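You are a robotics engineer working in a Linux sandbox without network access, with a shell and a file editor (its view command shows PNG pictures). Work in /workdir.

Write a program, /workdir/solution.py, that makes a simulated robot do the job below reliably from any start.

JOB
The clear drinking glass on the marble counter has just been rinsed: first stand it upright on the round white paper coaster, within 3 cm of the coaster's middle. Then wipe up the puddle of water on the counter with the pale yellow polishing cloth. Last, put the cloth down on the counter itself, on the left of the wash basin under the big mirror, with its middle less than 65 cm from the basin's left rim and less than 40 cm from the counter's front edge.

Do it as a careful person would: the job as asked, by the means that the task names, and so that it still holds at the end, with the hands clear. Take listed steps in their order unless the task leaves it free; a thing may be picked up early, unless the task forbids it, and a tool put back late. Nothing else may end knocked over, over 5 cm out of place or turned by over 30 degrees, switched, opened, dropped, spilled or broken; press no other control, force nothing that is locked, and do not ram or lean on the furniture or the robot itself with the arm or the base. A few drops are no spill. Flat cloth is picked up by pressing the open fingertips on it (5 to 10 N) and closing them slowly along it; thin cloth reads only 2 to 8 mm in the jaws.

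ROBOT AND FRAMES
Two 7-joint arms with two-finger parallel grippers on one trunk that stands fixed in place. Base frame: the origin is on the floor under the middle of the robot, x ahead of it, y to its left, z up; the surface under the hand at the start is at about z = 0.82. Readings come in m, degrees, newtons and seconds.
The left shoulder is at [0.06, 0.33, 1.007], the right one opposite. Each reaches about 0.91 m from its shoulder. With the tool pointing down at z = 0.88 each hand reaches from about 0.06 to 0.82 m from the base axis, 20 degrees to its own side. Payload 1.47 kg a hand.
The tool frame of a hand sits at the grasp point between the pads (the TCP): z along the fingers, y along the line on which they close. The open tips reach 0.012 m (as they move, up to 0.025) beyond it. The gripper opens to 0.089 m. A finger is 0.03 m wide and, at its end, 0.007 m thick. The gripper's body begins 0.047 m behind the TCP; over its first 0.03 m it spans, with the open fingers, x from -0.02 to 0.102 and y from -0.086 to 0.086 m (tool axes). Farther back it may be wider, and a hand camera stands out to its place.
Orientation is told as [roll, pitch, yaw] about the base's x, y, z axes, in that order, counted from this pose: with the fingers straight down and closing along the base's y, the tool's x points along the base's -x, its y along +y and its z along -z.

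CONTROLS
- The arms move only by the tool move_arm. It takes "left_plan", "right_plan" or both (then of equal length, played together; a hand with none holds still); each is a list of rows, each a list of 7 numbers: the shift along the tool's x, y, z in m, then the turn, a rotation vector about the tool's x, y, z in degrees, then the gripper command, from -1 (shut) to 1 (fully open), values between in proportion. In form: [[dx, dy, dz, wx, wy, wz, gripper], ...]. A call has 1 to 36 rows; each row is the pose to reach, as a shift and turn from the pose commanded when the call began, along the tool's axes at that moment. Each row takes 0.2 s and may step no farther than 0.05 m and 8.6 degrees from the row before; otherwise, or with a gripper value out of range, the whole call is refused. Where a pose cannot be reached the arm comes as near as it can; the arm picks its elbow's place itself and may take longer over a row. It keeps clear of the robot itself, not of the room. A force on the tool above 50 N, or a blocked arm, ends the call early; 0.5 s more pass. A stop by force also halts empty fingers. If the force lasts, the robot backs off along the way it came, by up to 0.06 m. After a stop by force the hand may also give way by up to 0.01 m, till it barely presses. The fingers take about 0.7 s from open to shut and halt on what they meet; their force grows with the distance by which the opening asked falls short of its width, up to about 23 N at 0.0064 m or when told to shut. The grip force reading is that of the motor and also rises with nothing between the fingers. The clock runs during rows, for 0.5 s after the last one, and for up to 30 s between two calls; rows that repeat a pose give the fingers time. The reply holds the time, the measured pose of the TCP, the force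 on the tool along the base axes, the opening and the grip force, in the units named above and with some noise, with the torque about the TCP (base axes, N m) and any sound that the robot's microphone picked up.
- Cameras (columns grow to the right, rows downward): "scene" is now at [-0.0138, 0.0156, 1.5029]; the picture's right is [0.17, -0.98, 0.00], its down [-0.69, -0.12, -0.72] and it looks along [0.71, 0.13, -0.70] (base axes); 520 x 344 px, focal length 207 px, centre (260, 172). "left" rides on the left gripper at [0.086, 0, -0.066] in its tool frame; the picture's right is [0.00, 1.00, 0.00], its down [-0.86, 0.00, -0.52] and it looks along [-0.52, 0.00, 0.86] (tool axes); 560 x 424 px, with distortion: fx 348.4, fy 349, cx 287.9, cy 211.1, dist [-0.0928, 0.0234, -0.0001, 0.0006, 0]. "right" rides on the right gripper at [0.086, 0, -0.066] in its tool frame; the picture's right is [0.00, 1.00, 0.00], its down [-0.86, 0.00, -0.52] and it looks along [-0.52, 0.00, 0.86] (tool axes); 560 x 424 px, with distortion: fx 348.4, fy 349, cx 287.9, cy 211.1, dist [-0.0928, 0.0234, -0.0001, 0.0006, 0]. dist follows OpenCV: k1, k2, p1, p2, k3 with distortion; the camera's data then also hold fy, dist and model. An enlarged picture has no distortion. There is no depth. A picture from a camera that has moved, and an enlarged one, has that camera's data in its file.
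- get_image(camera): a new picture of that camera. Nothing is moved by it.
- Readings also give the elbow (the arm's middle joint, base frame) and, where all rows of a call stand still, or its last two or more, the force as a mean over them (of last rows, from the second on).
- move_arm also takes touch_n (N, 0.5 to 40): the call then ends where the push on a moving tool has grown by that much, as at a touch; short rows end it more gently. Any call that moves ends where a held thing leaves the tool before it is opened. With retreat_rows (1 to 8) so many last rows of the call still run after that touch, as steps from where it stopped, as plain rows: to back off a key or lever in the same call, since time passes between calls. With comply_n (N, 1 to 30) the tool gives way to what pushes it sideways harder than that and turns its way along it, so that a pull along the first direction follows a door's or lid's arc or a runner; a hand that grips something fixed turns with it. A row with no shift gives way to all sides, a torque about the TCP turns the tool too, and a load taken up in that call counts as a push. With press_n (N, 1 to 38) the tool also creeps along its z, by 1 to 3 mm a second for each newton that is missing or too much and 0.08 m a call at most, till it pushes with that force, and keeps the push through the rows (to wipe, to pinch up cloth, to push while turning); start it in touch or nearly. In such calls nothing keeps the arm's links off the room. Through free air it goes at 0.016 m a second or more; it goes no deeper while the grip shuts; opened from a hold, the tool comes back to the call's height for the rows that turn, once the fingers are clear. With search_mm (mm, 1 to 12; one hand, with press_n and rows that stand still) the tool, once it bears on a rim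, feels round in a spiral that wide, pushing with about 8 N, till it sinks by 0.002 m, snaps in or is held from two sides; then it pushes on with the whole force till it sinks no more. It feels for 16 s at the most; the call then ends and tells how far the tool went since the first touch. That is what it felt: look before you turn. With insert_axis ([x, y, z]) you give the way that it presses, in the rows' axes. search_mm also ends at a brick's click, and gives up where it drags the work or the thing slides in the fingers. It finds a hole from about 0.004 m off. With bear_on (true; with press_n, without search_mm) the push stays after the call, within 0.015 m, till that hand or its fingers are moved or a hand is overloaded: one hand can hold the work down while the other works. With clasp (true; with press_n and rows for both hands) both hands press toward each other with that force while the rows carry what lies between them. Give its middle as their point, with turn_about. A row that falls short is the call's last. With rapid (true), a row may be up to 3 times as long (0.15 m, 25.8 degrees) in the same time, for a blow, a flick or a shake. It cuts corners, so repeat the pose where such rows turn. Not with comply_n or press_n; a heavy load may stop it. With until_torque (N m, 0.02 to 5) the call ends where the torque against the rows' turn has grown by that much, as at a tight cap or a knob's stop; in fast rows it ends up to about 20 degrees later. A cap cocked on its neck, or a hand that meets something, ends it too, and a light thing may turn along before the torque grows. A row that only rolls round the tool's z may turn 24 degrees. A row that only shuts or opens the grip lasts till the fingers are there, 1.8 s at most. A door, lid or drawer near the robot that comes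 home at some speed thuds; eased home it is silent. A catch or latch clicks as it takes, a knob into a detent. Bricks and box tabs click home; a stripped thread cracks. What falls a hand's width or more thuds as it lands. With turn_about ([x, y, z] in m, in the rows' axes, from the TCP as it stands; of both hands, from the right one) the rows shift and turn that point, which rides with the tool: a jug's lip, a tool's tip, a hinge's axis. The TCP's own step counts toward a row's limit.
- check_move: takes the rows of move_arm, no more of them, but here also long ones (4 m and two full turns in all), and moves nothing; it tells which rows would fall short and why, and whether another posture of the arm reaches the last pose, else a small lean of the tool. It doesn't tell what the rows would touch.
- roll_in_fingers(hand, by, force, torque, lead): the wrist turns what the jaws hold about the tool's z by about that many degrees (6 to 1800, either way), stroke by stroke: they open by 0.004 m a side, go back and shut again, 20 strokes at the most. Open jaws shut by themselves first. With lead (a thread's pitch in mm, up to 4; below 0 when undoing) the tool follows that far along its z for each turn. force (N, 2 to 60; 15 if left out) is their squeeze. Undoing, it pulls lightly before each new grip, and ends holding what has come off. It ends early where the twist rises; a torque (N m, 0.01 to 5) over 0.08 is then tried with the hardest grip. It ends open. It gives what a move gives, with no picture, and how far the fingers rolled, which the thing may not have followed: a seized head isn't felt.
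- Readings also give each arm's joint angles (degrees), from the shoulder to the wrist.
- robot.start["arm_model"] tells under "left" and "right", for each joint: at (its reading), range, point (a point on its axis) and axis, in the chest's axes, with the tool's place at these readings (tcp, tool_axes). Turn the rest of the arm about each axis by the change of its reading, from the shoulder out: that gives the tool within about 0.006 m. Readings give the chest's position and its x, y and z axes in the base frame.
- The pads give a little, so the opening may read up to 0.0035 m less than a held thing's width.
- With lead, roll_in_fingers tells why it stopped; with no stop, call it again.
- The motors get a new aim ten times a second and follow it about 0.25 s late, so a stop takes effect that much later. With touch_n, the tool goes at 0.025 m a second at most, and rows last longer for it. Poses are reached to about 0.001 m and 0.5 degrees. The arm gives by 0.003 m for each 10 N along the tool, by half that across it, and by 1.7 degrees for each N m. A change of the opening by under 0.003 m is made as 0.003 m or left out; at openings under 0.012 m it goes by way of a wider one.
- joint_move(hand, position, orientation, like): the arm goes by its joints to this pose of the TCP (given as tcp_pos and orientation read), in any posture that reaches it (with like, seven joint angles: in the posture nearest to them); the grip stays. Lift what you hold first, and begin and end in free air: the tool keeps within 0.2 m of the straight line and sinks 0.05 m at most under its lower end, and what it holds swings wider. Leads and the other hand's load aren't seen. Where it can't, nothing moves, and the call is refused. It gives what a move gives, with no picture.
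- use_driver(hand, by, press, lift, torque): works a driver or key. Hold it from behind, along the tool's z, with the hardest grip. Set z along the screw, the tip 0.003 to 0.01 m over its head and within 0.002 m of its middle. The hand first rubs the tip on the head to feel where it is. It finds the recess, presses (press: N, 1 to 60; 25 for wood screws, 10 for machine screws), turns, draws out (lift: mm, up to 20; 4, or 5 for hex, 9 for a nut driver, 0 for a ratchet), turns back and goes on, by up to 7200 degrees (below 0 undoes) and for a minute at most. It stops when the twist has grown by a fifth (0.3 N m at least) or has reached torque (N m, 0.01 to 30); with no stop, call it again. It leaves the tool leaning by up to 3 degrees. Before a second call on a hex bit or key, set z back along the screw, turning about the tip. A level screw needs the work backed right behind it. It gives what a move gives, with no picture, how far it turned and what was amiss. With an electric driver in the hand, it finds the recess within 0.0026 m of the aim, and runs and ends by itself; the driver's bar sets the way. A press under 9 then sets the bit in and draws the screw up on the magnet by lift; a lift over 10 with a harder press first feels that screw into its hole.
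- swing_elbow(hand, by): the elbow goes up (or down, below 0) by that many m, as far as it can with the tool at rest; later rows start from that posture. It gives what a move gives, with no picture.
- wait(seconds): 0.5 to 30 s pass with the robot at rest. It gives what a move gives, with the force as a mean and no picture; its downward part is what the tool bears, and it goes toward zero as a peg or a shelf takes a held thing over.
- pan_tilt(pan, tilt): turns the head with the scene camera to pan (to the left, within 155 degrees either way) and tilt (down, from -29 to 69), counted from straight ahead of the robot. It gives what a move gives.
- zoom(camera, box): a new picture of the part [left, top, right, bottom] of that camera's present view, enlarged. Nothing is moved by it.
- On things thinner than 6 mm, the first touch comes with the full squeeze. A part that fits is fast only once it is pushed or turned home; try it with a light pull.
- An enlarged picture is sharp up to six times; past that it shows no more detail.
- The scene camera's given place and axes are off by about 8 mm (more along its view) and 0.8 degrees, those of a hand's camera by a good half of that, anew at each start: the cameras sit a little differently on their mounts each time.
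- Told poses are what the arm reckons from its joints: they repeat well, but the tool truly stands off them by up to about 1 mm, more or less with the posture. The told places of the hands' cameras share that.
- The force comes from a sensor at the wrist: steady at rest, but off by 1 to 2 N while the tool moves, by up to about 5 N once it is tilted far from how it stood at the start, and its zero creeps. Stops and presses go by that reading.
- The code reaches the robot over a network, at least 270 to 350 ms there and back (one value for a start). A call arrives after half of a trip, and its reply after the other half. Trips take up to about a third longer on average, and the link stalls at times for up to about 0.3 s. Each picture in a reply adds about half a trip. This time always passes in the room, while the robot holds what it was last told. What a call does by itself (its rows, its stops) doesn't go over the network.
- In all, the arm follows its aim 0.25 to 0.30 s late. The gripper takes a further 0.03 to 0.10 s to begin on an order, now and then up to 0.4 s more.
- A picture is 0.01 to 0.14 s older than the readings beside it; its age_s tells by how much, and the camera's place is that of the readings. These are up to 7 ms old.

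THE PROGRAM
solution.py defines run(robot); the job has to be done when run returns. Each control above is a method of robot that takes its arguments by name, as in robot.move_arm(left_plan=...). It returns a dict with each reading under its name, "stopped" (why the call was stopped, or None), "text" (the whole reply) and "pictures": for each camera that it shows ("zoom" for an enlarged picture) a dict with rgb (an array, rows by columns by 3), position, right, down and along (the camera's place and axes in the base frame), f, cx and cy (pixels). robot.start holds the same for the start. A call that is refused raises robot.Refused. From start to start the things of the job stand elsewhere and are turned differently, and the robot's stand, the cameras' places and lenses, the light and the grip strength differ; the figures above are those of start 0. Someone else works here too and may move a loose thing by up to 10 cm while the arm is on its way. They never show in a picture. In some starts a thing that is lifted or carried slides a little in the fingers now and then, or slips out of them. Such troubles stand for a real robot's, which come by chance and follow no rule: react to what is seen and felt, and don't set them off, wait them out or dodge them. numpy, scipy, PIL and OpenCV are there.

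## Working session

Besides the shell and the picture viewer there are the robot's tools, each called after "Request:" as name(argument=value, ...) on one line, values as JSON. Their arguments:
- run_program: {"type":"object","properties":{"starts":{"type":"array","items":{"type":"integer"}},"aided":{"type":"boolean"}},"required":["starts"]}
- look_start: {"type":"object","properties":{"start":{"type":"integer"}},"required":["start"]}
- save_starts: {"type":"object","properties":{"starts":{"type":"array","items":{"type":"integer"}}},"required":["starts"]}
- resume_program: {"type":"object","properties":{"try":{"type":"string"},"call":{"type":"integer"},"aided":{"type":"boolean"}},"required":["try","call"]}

Start 0 reads:
time: 0.0
left_tcp_pos: [0.4285, 0.1757, 1.055]
left_orientation: [0.0, 0.0, 0.0]
left_ft_force: [0.0, 0.0, 0.0]
left_wrist_torque: [0.0, 0.0, 0.0]
left_opening: 0.0889
left_grip_force: 0.0
left_joint angles: [81.7, -25.5, -48.1, 117.8, -19.0, 80.4, -140.2]
left_elbow: [0.0849, 0.4291, 1.2861]
right_tcp_pos: [0.4038, -0.226, 1.0501]
right_orientation: [0.0, 0.0, 0.0]
right_ft_force: [0.0, 0.0, 0.0]
right_wrist_torque: [0.0, 0.0, 0.0]
right_opening: 0.0889
right_grip_force: 0.0
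right_joint angles: [77.3, -37.1, -45.1, 124.7, -25.5, 84.0, -138.5]
right_elbow: [0.064, -0.482, 1.263]
chest position: [-0.0, 0.0001, 1.0069]
chest axes: [[1.0, -0.0002, 0.0], [0.0002, 1.0, 0.0], [0.0, 0.0, 1.0]]
head pan, tilt: [10.1, 44.2]
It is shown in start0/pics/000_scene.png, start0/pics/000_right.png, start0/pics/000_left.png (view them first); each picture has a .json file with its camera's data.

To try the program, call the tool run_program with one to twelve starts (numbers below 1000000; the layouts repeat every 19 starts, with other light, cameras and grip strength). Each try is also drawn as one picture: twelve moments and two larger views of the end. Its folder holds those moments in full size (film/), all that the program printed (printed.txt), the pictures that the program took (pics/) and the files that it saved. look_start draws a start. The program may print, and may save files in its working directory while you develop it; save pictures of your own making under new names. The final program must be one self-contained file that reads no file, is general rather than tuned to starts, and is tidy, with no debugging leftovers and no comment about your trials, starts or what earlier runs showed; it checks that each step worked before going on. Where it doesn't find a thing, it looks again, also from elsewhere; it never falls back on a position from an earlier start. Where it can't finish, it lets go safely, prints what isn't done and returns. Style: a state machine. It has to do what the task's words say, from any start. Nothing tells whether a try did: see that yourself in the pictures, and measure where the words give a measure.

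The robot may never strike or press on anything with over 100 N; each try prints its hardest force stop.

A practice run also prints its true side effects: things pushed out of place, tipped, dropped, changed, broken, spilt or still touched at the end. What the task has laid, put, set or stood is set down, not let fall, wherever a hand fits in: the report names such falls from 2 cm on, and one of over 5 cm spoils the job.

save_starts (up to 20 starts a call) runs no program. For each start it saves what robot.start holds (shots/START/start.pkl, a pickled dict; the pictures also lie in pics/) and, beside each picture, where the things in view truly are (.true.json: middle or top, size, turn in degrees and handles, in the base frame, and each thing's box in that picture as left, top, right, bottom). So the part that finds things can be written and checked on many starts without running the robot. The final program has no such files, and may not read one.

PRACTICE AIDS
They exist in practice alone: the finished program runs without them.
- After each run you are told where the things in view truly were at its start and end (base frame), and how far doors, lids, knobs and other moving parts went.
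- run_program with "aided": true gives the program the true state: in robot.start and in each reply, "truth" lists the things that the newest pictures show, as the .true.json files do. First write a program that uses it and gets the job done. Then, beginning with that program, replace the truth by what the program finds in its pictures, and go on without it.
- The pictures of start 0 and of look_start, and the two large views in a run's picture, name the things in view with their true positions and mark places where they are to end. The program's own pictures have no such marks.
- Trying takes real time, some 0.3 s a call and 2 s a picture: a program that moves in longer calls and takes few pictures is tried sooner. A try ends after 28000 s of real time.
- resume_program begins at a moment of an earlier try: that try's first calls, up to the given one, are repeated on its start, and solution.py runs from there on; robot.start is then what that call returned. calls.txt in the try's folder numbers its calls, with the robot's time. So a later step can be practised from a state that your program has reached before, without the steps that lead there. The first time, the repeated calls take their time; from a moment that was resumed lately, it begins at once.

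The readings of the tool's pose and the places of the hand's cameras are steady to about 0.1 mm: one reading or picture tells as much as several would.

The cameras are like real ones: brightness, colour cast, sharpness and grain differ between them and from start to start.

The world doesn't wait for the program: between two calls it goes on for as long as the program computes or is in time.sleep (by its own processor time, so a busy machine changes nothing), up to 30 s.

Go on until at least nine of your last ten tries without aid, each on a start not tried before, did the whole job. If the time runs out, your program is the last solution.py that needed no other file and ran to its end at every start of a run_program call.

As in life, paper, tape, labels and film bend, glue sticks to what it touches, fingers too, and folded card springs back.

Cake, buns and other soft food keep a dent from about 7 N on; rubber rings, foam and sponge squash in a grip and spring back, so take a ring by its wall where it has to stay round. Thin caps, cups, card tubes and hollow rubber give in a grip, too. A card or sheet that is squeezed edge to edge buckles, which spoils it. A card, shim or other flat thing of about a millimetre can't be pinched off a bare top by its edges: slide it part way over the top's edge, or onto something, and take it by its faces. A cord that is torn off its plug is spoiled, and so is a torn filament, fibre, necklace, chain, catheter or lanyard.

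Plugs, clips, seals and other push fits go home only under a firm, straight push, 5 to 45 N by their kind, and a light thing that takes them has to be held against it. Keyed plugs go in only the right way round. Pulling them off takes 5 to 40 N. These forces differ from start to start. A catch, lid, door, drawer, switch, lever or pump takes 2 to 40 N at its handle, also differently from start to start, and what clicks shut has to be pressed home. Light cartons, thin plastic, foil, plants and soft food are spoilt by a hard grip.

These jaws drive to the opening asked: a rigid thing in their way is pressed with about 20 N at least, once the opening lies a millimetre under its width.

```bash
cd /workdir; ls -laR . | head -50; cat start0/pics/*.json; nproc; free -g; python3 -V
```

```text
.:
total 16
drwxr-xr-x  4 agent agent 4096 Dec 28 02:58 .
drwxr-xr-x 22 root  root  4096 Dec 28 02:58 ..
drwxr-xr-x  2 agent agent 4096 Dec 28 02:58 pics
drwxr-xr-x  3 agent agent 4096 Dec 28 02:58 start0

./pics:
total 8
drwxr-xr-x 2 agent agent 4096 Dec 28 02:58 .
drwxr-xr-x 4 agent agent 4096 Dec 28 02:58 ..

./start0:
total 12
drwxr-xr-x 3 agent agent 4096 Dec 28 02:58 .
drwxr-xr-x 4 agent agent 4096 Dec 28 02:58 ..
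drwxr-xr-x 2 agent agent 4096 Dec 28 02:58 pics

./start0/pics:
total 888
drwxr-xr-x 2 agent agent   4096 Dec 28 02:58 .
drwxr-xr-x 3 agent agent   4096 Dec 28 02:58 ..
-rw-r--r-- 1 agent agent    275 Jan  1  1970 000_left.json
-rw-r--r-- 1 agent agent 327968 Jan  1  1970 000_left.png
-rw-r--r-- 1 agent agent    277 Jan  1  1970 000_right.json
-rw-r--r-- 1 agent agent 291070 Jan  1  1970 000_right.png
-rw-r--r-- 1 agent agent    197 Jan  1  1970 000_scene.json
-rw-r--r-- 1 agent agent 261035 Jan  1  1970 000_scene.png
{"position": [0.3412, 0.1763, 1.121], "right": [0.0009, 1.0, -0.0001], "down": [0.8554, -0.0007, 0.5179], "along": [0.5179, -0.0005, -0.8554], "f": 348.4, "cx": 287.9, "cy": 211.1, "fy": 349.0, "dist": [-0.0928, 0.0234, -0.0001, 0.0006, 0], "model": "radial", "age_s": 0.101}{"position": [0.3169, -0.2258, 1.1165], "right": [0.0012, 1.0, -0.0007], "down": [0.8552, -0.0006, 0.5182], "along": [0.5182, -0.0012, -0.8552], "f": 348.4, "cx": 287.9, "cy": 211.1, "fy": 349.0, "dist": [-0.0928, 0.0234, -0.0001, 0.0006, 0], "model": "radial", "age_s": 0.119}{"position": [-0.0138, 0.0156, 1.5029], "right": [0.1744, -0.9847, 0.0], "down": [-0.686, -0.1215, -0.7174], "along": [0.7064, 0.1251, -0.6966], "f": 206.8, "cx": 260.0, "cy": 172.0, "age_s": 0.11}2
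               total        used        free      shared  buff/cache   available
Mem:               3           0           3           0           0           3
Swap:              0           0           0
Python 3.13.15
```

View /workdir/start0/pics/000_scene.png

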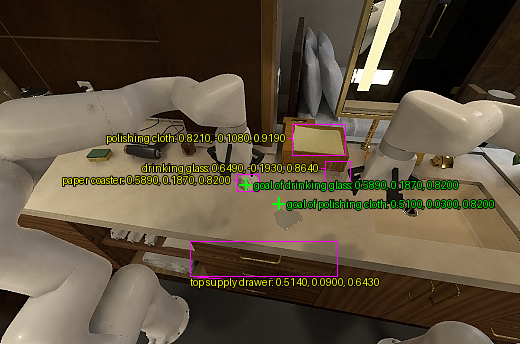

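View /workdir/start0/pics/000_left.png

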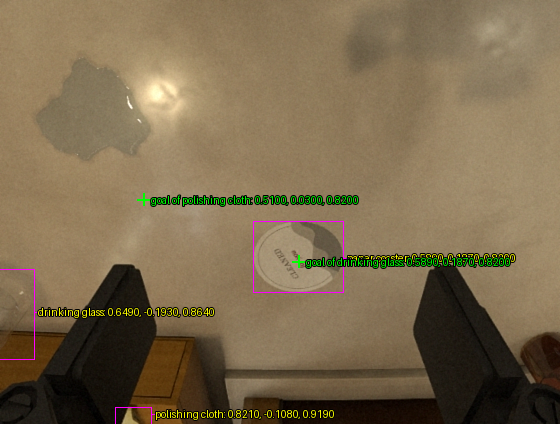

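View /workdir/start0/pics/000_right.png

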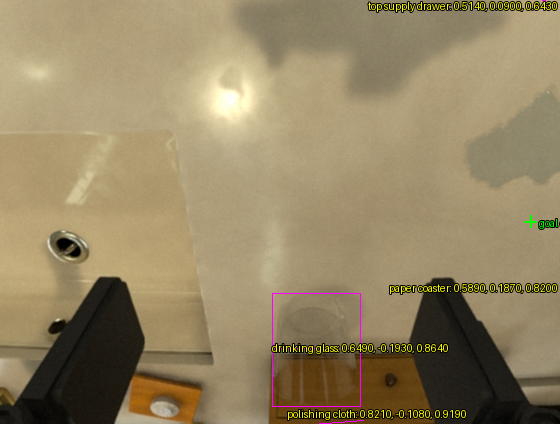

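Request:
save_starts(starts=[0,1,2,3,4,5,6,7,8,9,10,11,12,13,14,15,16,17,18])

```text
shots/0: start.pkl, pics/000_scene.true.json, pics/000_right.true.json, pics/000_left.true.json
shots/1: start.pkl, pics/000_scene.true.json, pics/000_right.true.json, pics/000_left.true.json
shots/2: start.pkl, pics/000_scene.true.json, pics/000_right.true.json, pics/000_left.true.json
shots/3: start.pkl, pics/000_scene.true.json, pics/000_right.true.json, pics/000_left.true.json
shots/4: start.pkl, pics/000_scene.true.json, pics/000_right.true.json, pics/000_left.true.json
shots/5: start.pkl, pics/000_scene.true.json, pics/000_right.true.json, pics/000_left.true.json
shots/6: start.pkl, pics/000_scene.true.json, pics/000_right.true.json, pics/000_left.true.json
shots/7: start.pkl, pics/000_scene.true.json, pics/000_right.true.json, pics/000_left.true.json
shots/8: start.pkl, pics/000_scene.true.json, pics/000_right.true.json, pics/000_left.true.json
shots/9: start.pkl, pics/000_scene.true.json, pics/000_right.true.json, pics/000_left.true.json
shots/10: start.pkl, pics/000_scene.true.json, pics/000_right.true.json, pics/000_left.true.json
shots/11: start.pkl, pics/000_scene.true.json, pics/000_right.true.json, pics/000_left.true.json
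shots/12: start.pkl, pics/000_scene.true.json, pics/000_right.true.json, pics/000_left.true.json
shots/13: start.pkl, pics/000_scene.true.json, pics/000_right.true.json, pics/000_left.true.json
shots/14: start.pkl, pics/000_scene.true.json, pics/000_right.true.json, pics/000_left.true.json
shots/15: start.pkl, pics/000_scene.true.json, pics/000_right.true.json, pics/000_left.true.json
shots/16: start.pkl, pics/000_scene.true.json, pics/000_right.true.json, pics/000_left.true.json
shots/17: start.pkl, pics/000_scene.true.json, pics/000_right.true.json, pics/000_left.true.json
shots/18: start.pkl, pics/000_scene.true.json, pics/000_right.true.json, pics/000_left.true.json
```

```bash
cd /workdir; ls -R shots/0; cat shots/0/pics/000_scene.true.json; echo; python3 -c "
import pickle
d=pickle.load(open('shots/0/start.pkl','rb'))
for k,v in d.items():
    if k=='pictures':
        for c,p in v.items(): print(c,{a:(b if a!='rgb' else b.shape) for a,b in p.items()})
    else: print(k,':',v)
"; pip list 2>/dev/null
```

```text
shots/0:
pics
start.pkl

shots/0/pics:
000_left.json
000_left.png
000_left.true.json
000_right.json
000_right.png
000_right.true.json
000_scene.json
000_scene.png
000_scene.true.json
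{"time_s": 0.0, "things": [{"name": "drinking glass", "centre": [0.649, -0.193, 0.864], "size": [0.089, 0.087, 0.088], "yaw": -151.0, "tilt": 0, "foot_top_z": [0.82, 0.908], "box": [325, 161, 350, 189]}, {"name": "right coaster", "top": [0.589, 0.187, 0.82], "size": [0.096, 0.096], "yaw": -131.0}, {"name": "polishing cloth", "centre": [0.821, -0.108, 0.919], "corners": [[0.909, -0.221, 0.918], [0.949, 0.021, 0.918], [0.722, 0.002, 0.921], [0.722, -0.222, 0.921]], "top_z": 0.924, "own_corners": [[0.912, -0.001, 0.921], [0.914, -0.216, 0.921], [0.909, -0.221, 0.918], [0.949, 0.021, 0.918]], "lies_open": 0.54, "box": [292, 124, 345, 155]}, {"name": "wash counter", "top": [0.51, 0.03, 0.82], "size": [0.66, 0.38], "yaw": -90.0}, {"name": "paper coaster", "centre": [0.589, 0.187, 0.82], "size": [0.1, 0.1, 0.0], "yaw": -151.0, "tilt": 0, "foot_top_z": [0.82, 0.82], "box": [237, 174, 259, 191]}, {"name": "top supply drawer", "centre": [0.514, 0.09, 0.643], "handles": [[0.302, 0.09, 0.696]], "moves": "slides", "axis": [-1.0, 0.0, 0.0], "now": 0.0, "shut_open": [0.0, 0.36], "box": [190, 241, 337, 276]}]}
stopped : None
text : time: 0.0
left_tcp_pos: [0.4285, 0.1757, 1.055]
left_orientation: [0.0, 0.0, 0.0]
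left_ft_force: [0.0, 0.0, 0.0]
left_wrist_torque: [0.0, 0.0, 0.0]
left_opening: 0.0889
left_grip_force: 0.0
left_joint angles: [81.7, -25.5, -48.1, 117.8, -19.0, 80.4, -140.2]
left_elbow: [0.0849, 0.4291, 1.2861]
right_tcp_pos: [0.4038, -0.226, 1.0501]
right_orientation: [0.0, 0.0, 0.0]
right_ft_force: [0.0, 0.0, 0.0]
right_wrist_torque: [0.0, 0.0, 0.0]
right_opening: 0.0889
right_grip_force: 0.0
right_joint angles: [77.3, -37.1, -45.1, 124.7, -25.5, 84.0, -138.5]
right_elbow: [0.064, -0.482, 1.263]
chest position: [-0.0, 0.0001, 1.0069]
chest axes: [[1.0, -0.0002, 0.0], [0.0002, 1.0, 0.0], [0.0, 0.0, 1.0]]
head pan, tilt: [10.1, 44.2]
time : 0.0
left_tcp_pos : [0.4285, 0.1757, 1.055]
left_orientation : [0.0, 0.0, 0.0]
left_ft_force : [0.0, 0.0, 0.0]
left_wrist_torque : [0.0, 0.0, 0.0]
left_opening : 0.0889
left_grip_force : 0.0
left_joint angles : [81.7, -25.5, -48.1, 117.8, -19.0, 80.4, -140.2]
left_elbow : [0.0849, 0.4291, 1.2861]
right_tcp_pos : [0.4038, -0.226, 1.0501]
right_orientation : [0.0, 0.0, 0.0]
right_ft_force : [0.0, 0.0, 0.0]
right_wrist_torque : [0.0, 0.0, 0.0]
right_opening : 0.0889
right_grip_force : 0.0
right_joint angles : [77.3, -37.1, -45.1, 124.7, -25.5, 84.0, -138.5]
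right_elbow : [0.064, -0.482, 1.263]
chest position : [-0.0, 0.0001, 1.0069]
chest axes : [[1.0, -0.0002, 0.0], [0.0002, 1.0, 0.0], [0.0, 0.0, 1.0]]
head pan, tilt : [10.1, 44.2]
scene {'position': array([-0.0138,  0.0156,  1.5029]), 'right': array([ 0.1744, -0.9847,  0.    ]), 'down': array([-0.686 , -0.1215, -0.7174]), 'along': array([ 0.7064,  0.1251, -0.6966]), 'f': 206.8, 'cx': 260.0, 'cy': 172.0, 'age_s': 0.11, 'rgb': (344, 520, 3)}
right {'position': array([ 0.3169, -0.2258,  1.1165]), 'right': array([ 1.2e-03,  1.0e+00, -7.0e-04]), 'down': array([ 8.552e-01, -6.000e-04,  5.182e-01]), 'along': array([ 0.5182, -0.0012, -0.8552]), 'f': 348.4, 'cx': 287.9, 'cy': 211.1, 'fy': 349.0, 'dist': array([-0.0928,  0.0234, -0.0001,  0.0006,  0.    ]), 'model': 'radial', 'age_s': 0.119, 'rgb': (424, 560, 3)}
left {'position': array([0.3412, 0.1763, 1.121 ]), 'right': array([ 9.e-04,  1.e+00, -1.e-04]), 'down': array([ 8.554e-01, -7.000e-04,  5.179e-01]), 'along': array([ 5.179e-01, -5.000e-04, -8.554e-01]), 'f': 348.4, 'cx': 287.9, 'cy': 211.1, 'fy': 349.0, 'dist': array([-0.0928,  0.0234, -0.0001,  0.0006,  0.    ]), 'model': 'radial', 'age_s': 0.101, 'rgb': (424, 560, 3)}
arm_model : {'left': {'at': [81.7, -25.53, -48.1, 117.83, -18.99, 80.39, -140.21], 'range': [[-175.0, 175.0], [-116.0, 118.0], [-175.0, 175.0], [-3.0, 181.0], [-175.0, 175.0], [-95.0, 178.0], [-175.0, 175.0]], 'point': [[0.06, 0.33, 0.0], [0.06, 0.33, 0.0], [0.0418, 0.455, 0.2644], [0.085, 0.4293, 0.2795], [0.3699, 0.2246, 0.2947], [0.3699, 0.2246, 0.2947], [0.4283, 0.1759, 0.1977]], 'axis': [[0.0, 0.0, -1.0], [0.9895, 0.1443, 0.0], [0.0622, -0.4265, -0.9023], [0.5639, 0.761, -0.3208], [-0.7573, 0.6314, 0.1667], [0.6404, 0.768, 0.0], [-0.0002, 0.0001, 1.0]], 'slides': [False, False, False, False, False, False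, False], 'tcp': [0.4283, 0.1759, 0.0479], 'tool_axes': [[-1.0, 0.0006, -0.0002], [0.0006, 1.0, -0.0001], [0.0002, -0.0001, -1.0]]}, 'right': {'at': [77.28, -37.06, -45.09, 124.71, -25.46, 84.0, -138.51], 'range': [[-175.0, 175.0], [-116.0, 118.0], [-175.0, 175.0], [-3.0, 181.0], [-175.0, 175.0], [-95.0, 178.0], [-175.0, 175.0]], 'point': [[0.06, -0.33, 0.0], [0.06, -0.33, 0.0], [0.0211, -0.5022, 0.2338], [0.0639, -0.4816, 0.2562], [0.3467, -0.2762, 0.2899], [0.3467, -0.2762, 0.2899], [0.4037, -0.2259, 0.1929]], 'axis': [[0.0, 0.0, 1.0], [-0.9755, 0.2202, 0.0], [-0.1327, -0.5878, 0.7981], [-0.5642, 0.7068, 0.4268], [0.7455, 0.6583, -0.1047], [-0.662, 0.7495, -0.0009], [0.0005, -0.0007, -1.0]], 'slides': [False, False, False, False, False, False, False], 'tcp': [0.4038, -0.226, 0.0431], 'tool_axes': [[-1.0, 0.0007, -0.0005], [0.0007, 1.0, -0.0007], [0.0005, -0.0007, -1.0]]}}
```

```bash
cd /workdir; cat > mont.py <<'E'
import sys, cv2, numpy as np
def montage(ims, cols, scale=1.0, labels=None):
    ims=[cv2.resize(i,None,fx=scale,fy=scale,interpolation=cv2.INTER_AREA if scale<1 else cv2.INTER_CUBIC) for i in ims]
    ims=[i if i.ndim==3 else cv2.cvtColor(i,cv2.COLOR_GRAY2BGR) for i in ims]
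    h=max(i.shape[0] for i in ims); w=max(i.shape[1] for i in ims)
    rows=(len(ims)+cols-1)//cols
    out=np.zeros((rows*h,cols*w,3),np.uint8)
    for k,i in enumerate(ims):
        r,c=divmod(k,cols); out[r*h:r*h+i.shape[0],c*w:c*w+i.shape[1]]=i
        if labels: cv2.putText(out,str(labels[k]),(c*w+4,r*h+16),cv2.FONT_HERSHEY_SIMPLEX,0.5,(0,255,0),1)
    return out
if __name__=='__main__':
    out,cols,scale=sys.argv[1],int(sys.argv[2]),float(sys.argv[3])
    fs=sys.argv[4:]
    cv2.imwrite(out,montage([cv2.imread(f) for f in fs],cols,scale,[f[-28:] for f in fs]))
E
mkdir -p tmp
python3 mont.py tmp/m1.png 3 1 $(for i in 0 1 2 3 4 5 6 7 8; do echo shots/$i/pics/000_scene.png; done)
python3 mont.py tmp/m2.png 3 1 $(for i in 9 10 11 12 13 14 15 16 17 18; do echo shots/$i/pics/000_scene.png; done)
python3 - <<'E'
import json,pickle
for i in range(19):
    d=pickle.load(open(f'shots/{i}/start.pkl','rb'))
    th={}
    for c in ['scene','left','right']:
        for t in json.load(open(f'shots/{i}/pics/000_{c}.true.json'))['things']: th[t['name']]=t
    print(i, d['left_tcp_pos'], d['right_tcp_pos'], d['left_orientation'], d['head pan, tilt'], d['pictures']['scene']['f'])
    for n,t in th.items():
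        if n=='right coaster': continue
        print('   ',n,{k:v for k,v in t.items() if k not in('name','box','own_corners','moves','shut_open','now','handles')})
E
```

```text
0 [0.4285, 0.1757, 1.055] [0.4038, -0.226, 1.0501] [0.0, 0.0, 0.0] [10.1, 44.2] 206.8
    drinking glass {'centre': [0.649, -0.193, 0.864], 'size': [0.089, 0.087, 0.088], 'yaw': -151.0, 'tilt': 0, 'foot_top_z': [0.82, 0.908]}
    polishing cloth {'centre': [0.821, -0.108, 0.919], 'corners': [[0.909, -0.221, 0.918], [0.949, 0.021, 0.918], [0.722, 0.002, 0.921], [0.722, -0.222, 0.921]], 'top_z': 0.924, 'lies_open': 0.54}
    wash counter {'top': [0.51, 0.03, 0.82], 'size': [0.66, 0.38], 'yaw': -90.0}
    paper coaster {'centre': [0.589, 0.187, 0.82], 'size': [0.1, 0.1, 0.0], 'yaw': -151.0, 'tilt': 0, 'foot_top_z': [0.82, 0.82]}
    top supply drawer {'centre': [0.514, 0.09, 0.643], 'axis': [-1.0, 0.0, 0.0]}
1 [0.4152, 0.2051, 1.0854] [0.4352, -0.1562, 1.0711] [-0.1, -0.5, -0.3] [-7.3, 50.5] 219.6
    drinking glass {'centre': [0.409, -0.205, 0.864], 'size': [0.089, 0.087, 0.088], 'yaw': 83.0, 'tilt': 0, 'foot_top_z': [0.82, 0.908]}
    polishing cloth {'centre': [0.771, -0.108, 0.919], 'corners': [[0.859, -0.22, 0.918], [0.899, 0.022, 0.918], [0.672, 0.002, 0.921], [0.672, -0.221, 0.921]], 'top_z': 0.924, 'lies_open': 0.54}
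    wash counter {'top': [0.46, 0.03, 0.82], 'size': [0.66, 0.38], 'yaw': -90.0}
    paper coaster {'centre': [0.643, 0.266, 0.82], 'size': [0.1, 0.1, 0.0], 'yaw': -64.0, 'tilt': 0, 'foot_top_z': [0.82, 0.82]}
    bamboo box drawer {'centre': [0.752, -0.095, 0.853], 'axis': [-1.0, 0.0, 0.0]}
    bamboo box {'centre': [0.79, -0.095, 0.868], 'size': [0.295, 0.236, 0.096], 'yaw': -90.0, 'tilt': 0, 'foot_top_z': [0.82, 0.916]}
2 [0.3585, 0.1579, 1.1364] [0.3791, -0.5724, 1.0651] [0.0, 0.0, 0.0] [8.6, 46.9] 207.8
    drinking glass {'centre': [0.632, -0.153, 0.864], 'size': [0.089, 0.087, 0.088], 'yaw': -15.0, 'tilt': 0, 'foot_top_z': [0.82, 0.908]}
    polishing cloth {'centre': [0.871, -0.058, 0.919], 'corners': [[0.959, -0.171, 0.918], [0.999, 0.071, 0.918], [0.772, 0.052, 0.921], [0.772, -0.172, 0.921]], 'top_z': 0.924, 'lies_open': 0.54}
    wash counter {'top': [0.56, 0.08, 0.82], 'size': [0.66, 0.38], 'yaw': -90.0}
3 [0.3649, 0.143, 1.1274] [0.4578, -0.6589, 1.091] [0.0, 0.0, 0.0] [-2.8, 55.3] 235.5
    drinking glass {'centre': [0.544, -0.218, 0.864], 'size': [0.089, 0.087, 0.088], 'yaw': -150.0, 'tilt': 0, 'foot_top_z': [0.82, 0.908]}
    polishing cloth {'centre': [0.821, -0.058, 0.919], 'corners': [[0.909, -0.171, 0.918], [0.949, 0.071, 0.918], [0.722, 0.052, 0.921], [0.722, -0.172, 0.921]], 'top_z': 0.924, 'lies_open': 0.54}
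    wash counter {'top': [0.51, 0.08, 0.82], 'size': [0.66, 0.38], 'yaw': -90.0}
    paper coaster {'centre': [0.404, 0.305, 0.82], 'size': [0.1, 0.1, 0.0], 'yaw': -124.0, 'tilt': 0, 'foot_top_z': [0.82, 0.82]}
    basin tap knob {'centre': [0.848, -0.64, 0.879], 'axis': [0.0, 0.0, 1.0], 'pivot': [0.848, -0.64, 0.875]}
4 [0.3787, 0.0998, 1.0669] [0.4329, -0.2343, 1.0767] [0.0, 0.0, 0.0] [3.2, 50.5] 194.8
    drinking glass {'centre': [0.516, -0.131, 0.864], 'size': [0.089, 0.087, 0.088], 'yaw': 16.0, 'tilt': 0, 'foot_top_z': [0.82, 0.908]}
    polishing cloth {'centre': [0.771, -0.158, 0.919], 'corners': [[0.859, -0.271, 0.918], [0.899, -0.029, 0.918], [0.672, -0.048, 0.921], [0.672, -0.272, 0.921]], 'top_z': 0.924, 'lies_open': 0.54}
    wash counter {'top': [0.46, -0.02, 0.82], 'size': [0.66, 0.38], 'yaw': -90.0}
    paper coaster {'centre': [0.459, 0.213, 0.82], 'size': [0.1, 0.1, 0.0], 'yaw': 78.0, 'tilt': 0, 'foot_top_z': [0.82, 0.82]}
    bamboo box drawer {'centre': [0.752, -0.146, 0.853], 'axis': [-1.0, 0.0, 0.0]}
    bamboo box {'centre': [0.789, -0.146, 0.868], 'size': [0.295, 0.236, 0.096], 'yaw': -90.0, 'tilt': 0, 'foot_top_z': [0.82, 0.916]}
    top supply drawer {'centre': [0.464, 0.04, 0.643], 'axis': [-1.0, 0.0, 0.0]}
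5 [0.4388, 0.1474, 1.0573] [0.3318, -0.2086, 1.1526] [0.1, 0.0, -0.1] [7.7, 50.2] 204.8
    drinking glass {'centre': [0.466, -0.334, 0.864], 'size': [0.089, 0.087, 0.088], 'yaw': -91.0, 'tilt': 0, 'foot_top_z': [0.82, 0.908]}
    polishing cloth {'centre': [0.871, -0.158, 0.919], 'corners': [[0.959, -0.271, 0.918], [0.999, -0.029, 0.918], [0.772, -0.048, 0.921], [0.772, -0.272, 0.921]], 'top_z': 0.924, 'lies_open': 0.54}
    wash counter {'top': [0.56, -0.02, 0.82], 'size': [0.66, 0.38], 'yaw': -90.0}
    paper coaster {'centre': [0.478, 0.105, 0.82], 'size': [0.1, 0.1, 0.0], 'yaw': -12.0, 'tilt': 0, 'foot_top_z': [0.82, 0.82]}
    top supply drawer {'centre': [0.564, 0.04, 0.643], 'axis': [-1.0, 0.0, 0.0]}
6 [0.4243, 0.1853, 1.0669] [0.4067, -0.2215, 1.0854] [0.1, 0.1, -0.1] [-4.7, 47.0] 269.2
    drinking glass {'centre': [0.636, -0.163, 0.864], 'size': [0.089, 0.087, 0.088], 'yaw': 96.0, 'tilt': 0, 'foot_top_z': [0.82, 0.908]}
    polishing cloth {'centre': [0.821, -0.108, 0.919], 'corners': [[0.909, -0.221, 0.918], [0.949, 0.021, 0.918], [0.722, 0.002, 0.921], [0.722, -0.222, 0.921]], 'top_z': 0.924, 'lies_open': 0.54}
    wash counter {'top': [0.51, 0.03, 0.82], 'size': [0.66, 0.38], 'yaw': -90.0}
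    paper coaster {'centre': [0.682, 0.164, 0.82], 'size': [0.1, 0.1, 0.0], 'yaw': 149.0, 'tilt': 0, 'foot_top_z': [0.82, 0.82]}
    top supply drawer {'centre': [0.514, 0.09, 0.643], 'axis': [-1.0, 0.0, 0.0]}
7 [0.3643, 0.1445, 1.1109] [0.418, -0.1983, 1.0874] [0.1, 0.0, -0.2] [-5.3, 45.5] 233.4
    drinking glass {'centre': [0.571, -0.223, 0.864], 'size': [0.089, 0.087, 0.088], 'yaw': 51.0, 'tilt': 0, 'foot_top_z': [0.82, 0.908]}
    polishing cloth {'centre': [0.871, -0.108, 0.919], 'corners': [[0.959, -0.221, 0.918], [0.999, 0.021, 0.918], [0.772, 0.002, 0.921], [0.772, -0.222, 0.921]], 'top_z': 0.924, 'lies_open': 0.54}
    wash counter {'top': [0.56, 0.03, 0.82], 'size': [0.66, 0.38], 'yaw': -90.0}
    paper coaster {'centre': [0.641, 0.157, 0.82], 'size': [0.1, 0.1, 0.0], 'yaw': -173.0, 'tilt': 0, 'foot_top_z': [0.82, 0.82]}
8 [0.3727, 0.1196, 1.0867] [0.3701, -0.1283, 1.129] [0.0, 0.0, -0.1] [1.0, 49.5] 194.4
    drinking glass {'centre': [0.591, -0.1, 0.864], 'size': [0.089, 0.087, 0.088], 'yaw': 10.0, 'tilt': 0, 'foot_top_z': [0.82, 0.908]}
    polishing cloth {'centre': [0.771, -0.108, 0.919], 'corners': [[0.859, -0.221, 0.918], [0.899, 0.021, 0.918], [0.672, 0.002, 0.921], [0.672, -0.222, 0.921]], 'top_z': 0.924, 'lies_open': 0.54}
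    wash counter {'top': [0.46, 0.03, 0.82], 'size': [0.66, 0.38], 'yaw': -90.0}
    paper coaster {'centre': [0.57, 0.147, 0.82], 'size': [0.1, 0.1, 0.0], 'yaw': -67.0, 'tilt': 0, 'foot_top_z': [0.82, 0.82]}
9 [0.3582, 0.1589, 1.1178] [0.3411, -0.616, 1.149] [0.0, 0.0, 0.0] [0.9, 53.7] 253.6
    drinking glass {'centre': [0.656, -0.221, 0.864], 'size': [0.089, 0.087, 0.088], 'yaw': -85.0, 'tilt': 0, 'foot_top_z': [0.82, 0.908]}
    polishing cloth {'centre': [0.871, -0.108, 0.919], 'corners': [[0.959, -0.22, 0.918], [0.999, 0.022, 0.918], [0.772, 0.002, 0.921], [0.772, -0.221, 0.921]], 'top_z': 0.924, 'lies_open': 0.54}
    wash counter {'top': [0.56, 0.03, 0.82], 'size': [0.66, 0.38], 'yaw': -90.0}
    paper coaster {'centre': [0.454, 0.167, 0.82], 'size': [0.1, 0.1, 0.0], 'yaw': -28.0, 'tilt': 0, 'foot_top_z': [0.82, 0.82]}
10 [0.3782, 0.1029, 1.1537] [0.4104, -0.2136, 1.062] [0.0, 0.0, 0.0] [-1.5, 45.1] 228.4
    drinking glass {'centre': [0.696, -0.071, 0.864], 'size': [0.089, 0.087, 0.088], 'yaw': 56.0, 'tilt': 0, 'foot_top_z': [0.82, 0.908]}
    polishing cloth {'centre': [0.871, -0.158, 0.919], 'corners': [[0.959, -0.271, 0.918], [0.999, -0.029, 0.918], [0.772, -0.048, 0.921], [0.772, -0.272, 0.921]], 'top_z': 0.924, 'lies_open': 0.54}
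    wash counter {'top': [0.56, -0.02, 0.82], 'size': [0.66, 0.38], 'yaw': -90.0}
    paper coaster {'centre': [0.668, 0.082, 0.82], 'size': [0.1, 0.1, 0.0], 'yaw': 128.0, 'tilt': 0, 'foot_top_z': [0.82, 0.82]}
11 [0.3586, 0.1571, 1.1079] [0.3705, -0.1273, 1.1061] [0.0, 0.0, -0.1] [-13.5, 41.5] 201.5
    drinking glass {'centre': [0.636, 0.018, 0.864], 'size': [0.089, 0.087, 0.088], 'yaw': -87.0, 'tilt': 0, 'foot_top_z': [0.82, 0.908]}
    polishing cloth {'centre': [0.871, -0.158, 0.919], 'corners': [[0.959, -0.271, 0.918], [0.999, -0.029, 0.918], [0.772, -0.048, 0.921], [0.772, -0.272, 0.921]], 'top_z': 0.924, 'lies_open': 0.54}
    wash counter {'top': [0.56, -0.02, 0.82], 'size': [0.66, 0.38], 'yaw': -90.0}
    paper coaster {'centre': [0.509, 0.301, 0.82], 'size': [0.1, 0.1, 0.0], 'yaw': -44.0, 'tilt': 0, 'foot_top_z': [0.82, 0.82]}
12 [0.358, 0.1577, 1.1345] [0.4299, -0.1726, 1.0634] [0.2, -0.2, -0.2] [-3.3, 55.1] 217.1
    drinking glass {'centre': [0.478, -0.045, 0.864], 'size': [0.089, 0.087, 0.088], 'yaw': -104.0, 'tilt': 0, 'foot_top_z': [0.82, 0.908]}
    polishing cloth {'centre': [0.771, -0.058, 0.919], 'corners': [[0.859, -0.17, 0.918], [0.899, 0.072, 0.918], [0.672, 0.052, 0.921], [0.672, -0.171, 0.921]], 'top_z': 0.924, 'lies_open': 0.54}
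    wash counter {'top': [0.46, 0.08, 0.82], 'size': [0.66, 0.38], 'yaw': -90.0}
    bamboo box drawer {'centre': [0.752, -0.045, 0.853], 'axis': [-1.0, 0.0, 0.0]}
    paper coaster {'centre': [0.622, 0.179, 0.82], 'size': [0.1, 0.1, 0.0], 'yaw': 178.0, 'tilt': 0, 'foot_top_z': [0.82, 0.82]}
    bamboo box {'centre': [0.79, -0.045, 0.868], 'size': [0.295, 0.236, 0.096], 'yaw': -90.0, 'tilt': 0, 'foot_top_z': [0.82, 0.916]}
    soap dish {'centre': [0.775, -0.305, 0.826], 'size': [0.101, 0.101, 0.012], 'yaw': -108.0, 'tilt': 0, 'foot_top_z': [0.82, 0.832]}
    guest soap {'centre': [0.784, -0.303, 0.835], 'size': [0.043, 0.043, 0.013], 'yaw': -60.0, 'tilt': 0, 'foot_top_z': [0.828, 0.841]}
13 [0.3579, 0.1589, 1.093] [0.383, -0.0815, 1.1005] [0.0, 0.1, 0.1] [9.1, 52.7] 248.8
    drinking glass {'centre': [0.464, -0.141, 0.864], 'size': [0.089, 0.087, 0.088], 'yaw': 109.0, 'tilt': 0, 'foot_top_z': [0.82, 0.908]}
    polishing cloth {'centre': [0.771, -0.058, 0.919], 'corners': [[0.859, -0.171, 0.918], [0.899, 0.071, 0.918], [0.672, 0.052, 0.921], [0.672, -0.172, 0.921]], 'top_z': 0.924, 'lies_open': 0.54}
    wash counter {'top': [0.46, 0.08, 0.82], 'size': [0.66, 0.38], 'yaw': -90.0}
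    paper coaster {'centre': [0.607, 0.341, 0.82], 'size': [0.1, 0.1, 0.0], 'yaw': -128.0, 'tilt': 0, 'foot_top_z': [0.82, 0.82]}
    bamboo box drawer {'centre': [0.752, -0.046, 0.853], 'axis': [-1.0, 0.0, 0.0]}
14 [0.3518, 0.1713, 1.157] [0.4248, -0.1837, 1.0611] [0.0, 0.0, 0.0] [10.5, 54.5] 254.3
    drinking glass {'centre': [0.482, -0.221, 0.864], 'size': [0.089, 0.087, 0.088], 'yaw': -105.0, 'tilt': 0, 'foot_top_z': [0.82, 0.908]}
    polishing cloth {'centre': [0.871, -0.108, 0.919], 'corners': [[0.959, -0.221, 0.918], [0.999, 0.021, 0.918], [0.772, 0.002, 0.921], [0.772, -0.222, 0.921]], 'top_z': 0.924, 'lies_open': 0.54}
    wash counter {'top': [0.56, 0.03, 0.82], 'size': [0.66, 0.38], 'yaw': -90.0}
    paper coaster {'centre': [0.47, 0.176, 0.82], 'size': [0.1, 0.1, 0.0], 'yaw': -165.0, 'tilt': 0, 'foot_top_z': [0.82, 0.82]}
15 [0.3555, 0.1638, 1.1396] [0.4487, -0.6698, 1.0291] [0.0, 0.0, 0.0] [-8.5, 47.1] 240.0
    drinking glass {'centre': [0.682, -0.114, 0.864], 'size': [0.089, 0.087, 0.088], 'yaw': 97.0, 'tilt': 0, 'foot_top_z': [0.82, 0.908]}
    polishing cloth {'centre': [0.871, -0.108, 0.919], 'corners': [[0.959, -0.221, 0.918], [0.999, 0.021, 0.918], [0.772, 0.002, 0.921], [0.772, -0.222, 0.921]], 'top_z': 0.924, 'lies_open': 0.54}
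    wash counter {'top': [0.56, 0.03, 0.82], 'size': [0.66, 0.38], 'yaw': -90.0}
    wash basin stopper {'centre': [0.702, -0.575, 0.679], 'axis': [0.47, -0.88, 0.0], 'pivot': [0.702, -0.575, 0.679]}
16 [0.3675, 0.1347, 1.1268] [0.3465, -0.1822, 1.146] [0.0, 0.0, 0.0] [-6.9, 57.7] 207.5
    drinking glass {'centre': [0.484, -0.196, 0.864], 'size': [0.089, 0.087, 0.088], 'yaw': -73.0, 'tilt': 0, 'foot_top_z': [0.82, 0.908]}
    polishing cloth {'centre': [0.821, -0.158, 0.919], 'corners': [[0.909, -0.27, 0.918], [0.949, -0.028, 0.918], [0.722, -0.048, 0.921], [0.722, -0.271, 0.921]], 'top_z': 0.924, 'lies_open': 0.54}
    wash counter {'top': [0.51, -0.02, 0.82], 'size': [0.66, 0.38], 'yaw': -90.0}
17 [0.3579, 0.16, 1.102] [0.3619, -0.1499, 1.1048] [0.0, 0.0, 0.1] [0.6, 50.3] 239.6
    drinking glass {'centre': [0.547, -0.148, 0.864], 'size': [0.089, 0.087, 0.088], 'yaw': 54.0, 'tilt': 0, 'foot_top_z': [0.82, 0.908]}
    polishing cloth {'centre': [0.821, -0.058, 0.919], 'corners': [[0.909, -0.171, 0.918], [0.949, 0.071, 0.918], [0.722, 0.052, 0.921], [0.722, -0.172, 0.921]], 'top_z': 0.924, 'lies_open': 0.54}
    wash counter {'top': [0.51, 0.08, 0.82], 'size': [0.66, 0.38], 'yaw': -90.0}
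    paper coaster {'centre': [0.63, 0.323, 0.82], 'size': [0.1, 0.1, 0.0], 'yaw': -23.0, 'tilt': 0, 'foot_top_z': [0.82, 0.82]}
18 [0.3743, 0.1162, 1.1011] [0.341, -0.193, 1.1544] [0.1, -0.1, 0.0] [-14.9, 52.3] 214.1
    drinking glass {'centre': [0.398, -0.3, 0.864], 'size': [0.089, 0.087, 0.088], 'yaw': -133.0, 'tilt': 0, 'foot_top_z': [0.82, 0.908]}
    polishing cloth {'centre': [0.821, -0.158, 0.919], 'corners': [[0.909, -0.27, 0.918], [0.949, -0.028, 0.918], [0.722, -0.048, 0.921], [0.722, -0.271, 0.921]], 'top_z': 0.924, 'lies_open': 0.54}
    wash counter {'top': [0.51, -0.02, 0.82], 'size': [0.66, 0.38], 'yaw': -90.0}
    paper coaster {'centre': [0.517, 0.281, 0.82], 'size': [0.1, 0.1, 0.0], 'yaw': -158.0, 'tilt': 0, 'foot_top_z': [0.82, 0.82]}
```

View /workdir/tmp/m1.png

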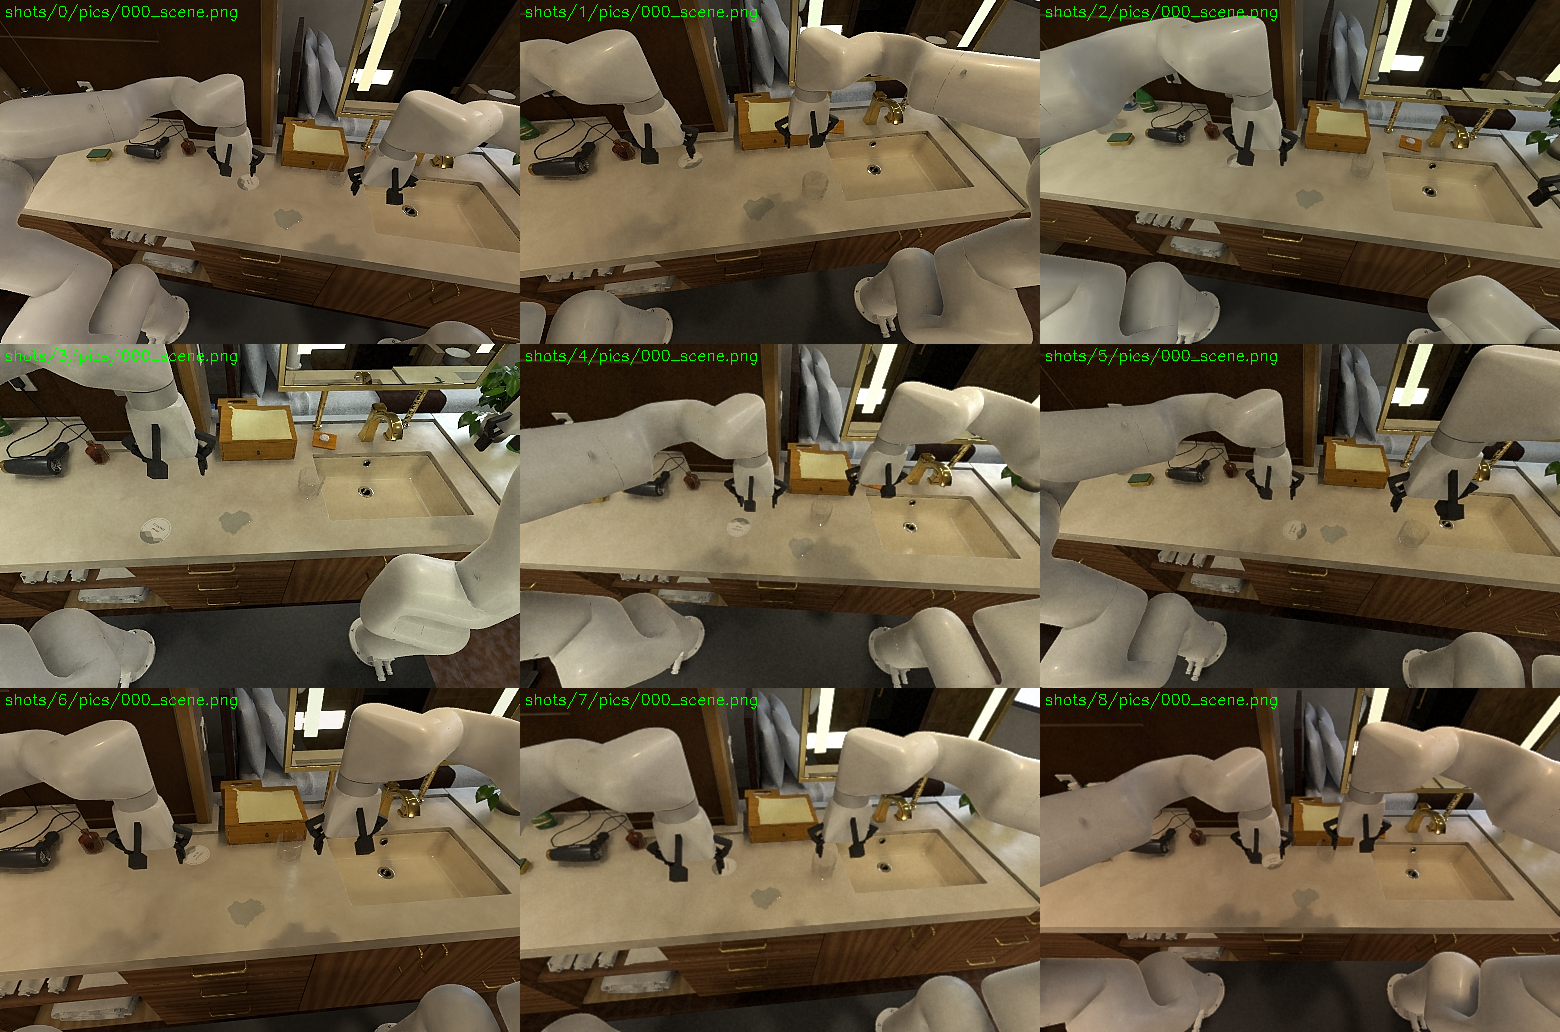

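View /workdir/tmp/m2.png

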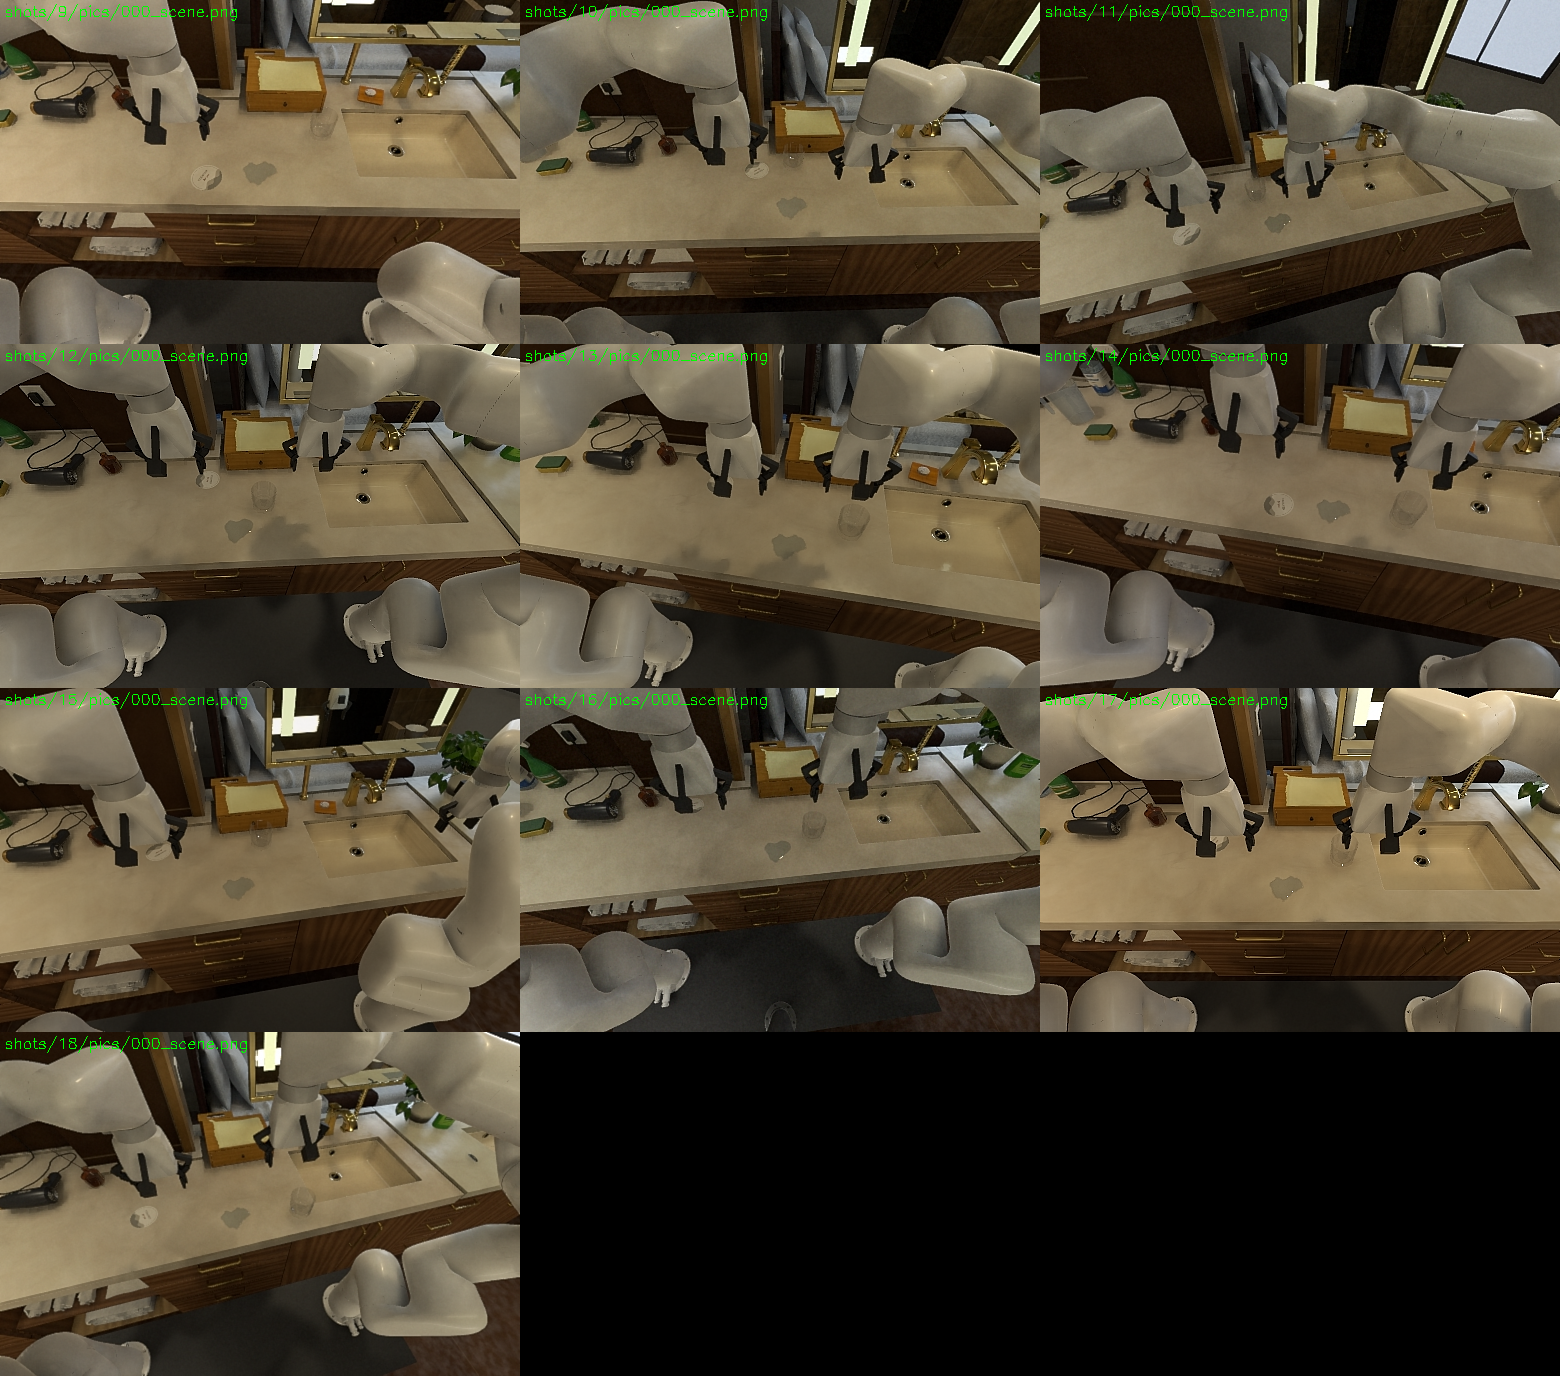

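```bash
cd /workdir; cat > solution.py <<'E'
import numpy as np
def run(robot):
    print([m for m in dir(robot) if not m.startswith('_')])
    r=robot.zoom(camera='scene', box=[270,105,370,185])
    print(r['text'])
    print({k:v for k,v in r['pictures']['zoom'].items() if k!='rgb'}, r['pictures']['zoom']['rgb'].shape)
    r=robot.zoom(camera='right', box=[250,280,390,420])
    print({k:v for k,v in r['pictures']['zoom'].items() if k!='rgb'}, r['pictures']['zoom']['rgb'].shape)
    r=robot.move_arm(right_plan=[[-0.04*k,0.0,-0.01*k,0,0,0,1] for k in range(1,6)])
    print(r['text']); print(r.keys(), r['pictures'].keys())
    r=robot.get_image(camera='right')
    print(r['text']); print(r.keys(), r['pictures'].keys())
    r=robot.move_arm(right_plan=[[-0.04*k,0.02*k,-0.0*k,0,0,0,1] for k in range(1,5)])
    print(r['text'])
    r=robot.get_image(camera='right')
    r=robot.check_move(right_plan=[[-0.1,0,0.15,0,0,0,1],[-0.2,0,0.15,0,0,0,1]])
    print(r)
    r=robot.pan_tilt(pan=-10,tilt=45)
    print(r['text'], r['pictures'].keys())
    r=robot.wait(seconds=0.5)
    print(r['text'], r['pictures'].keys())
E
```

```text
(no output)
```

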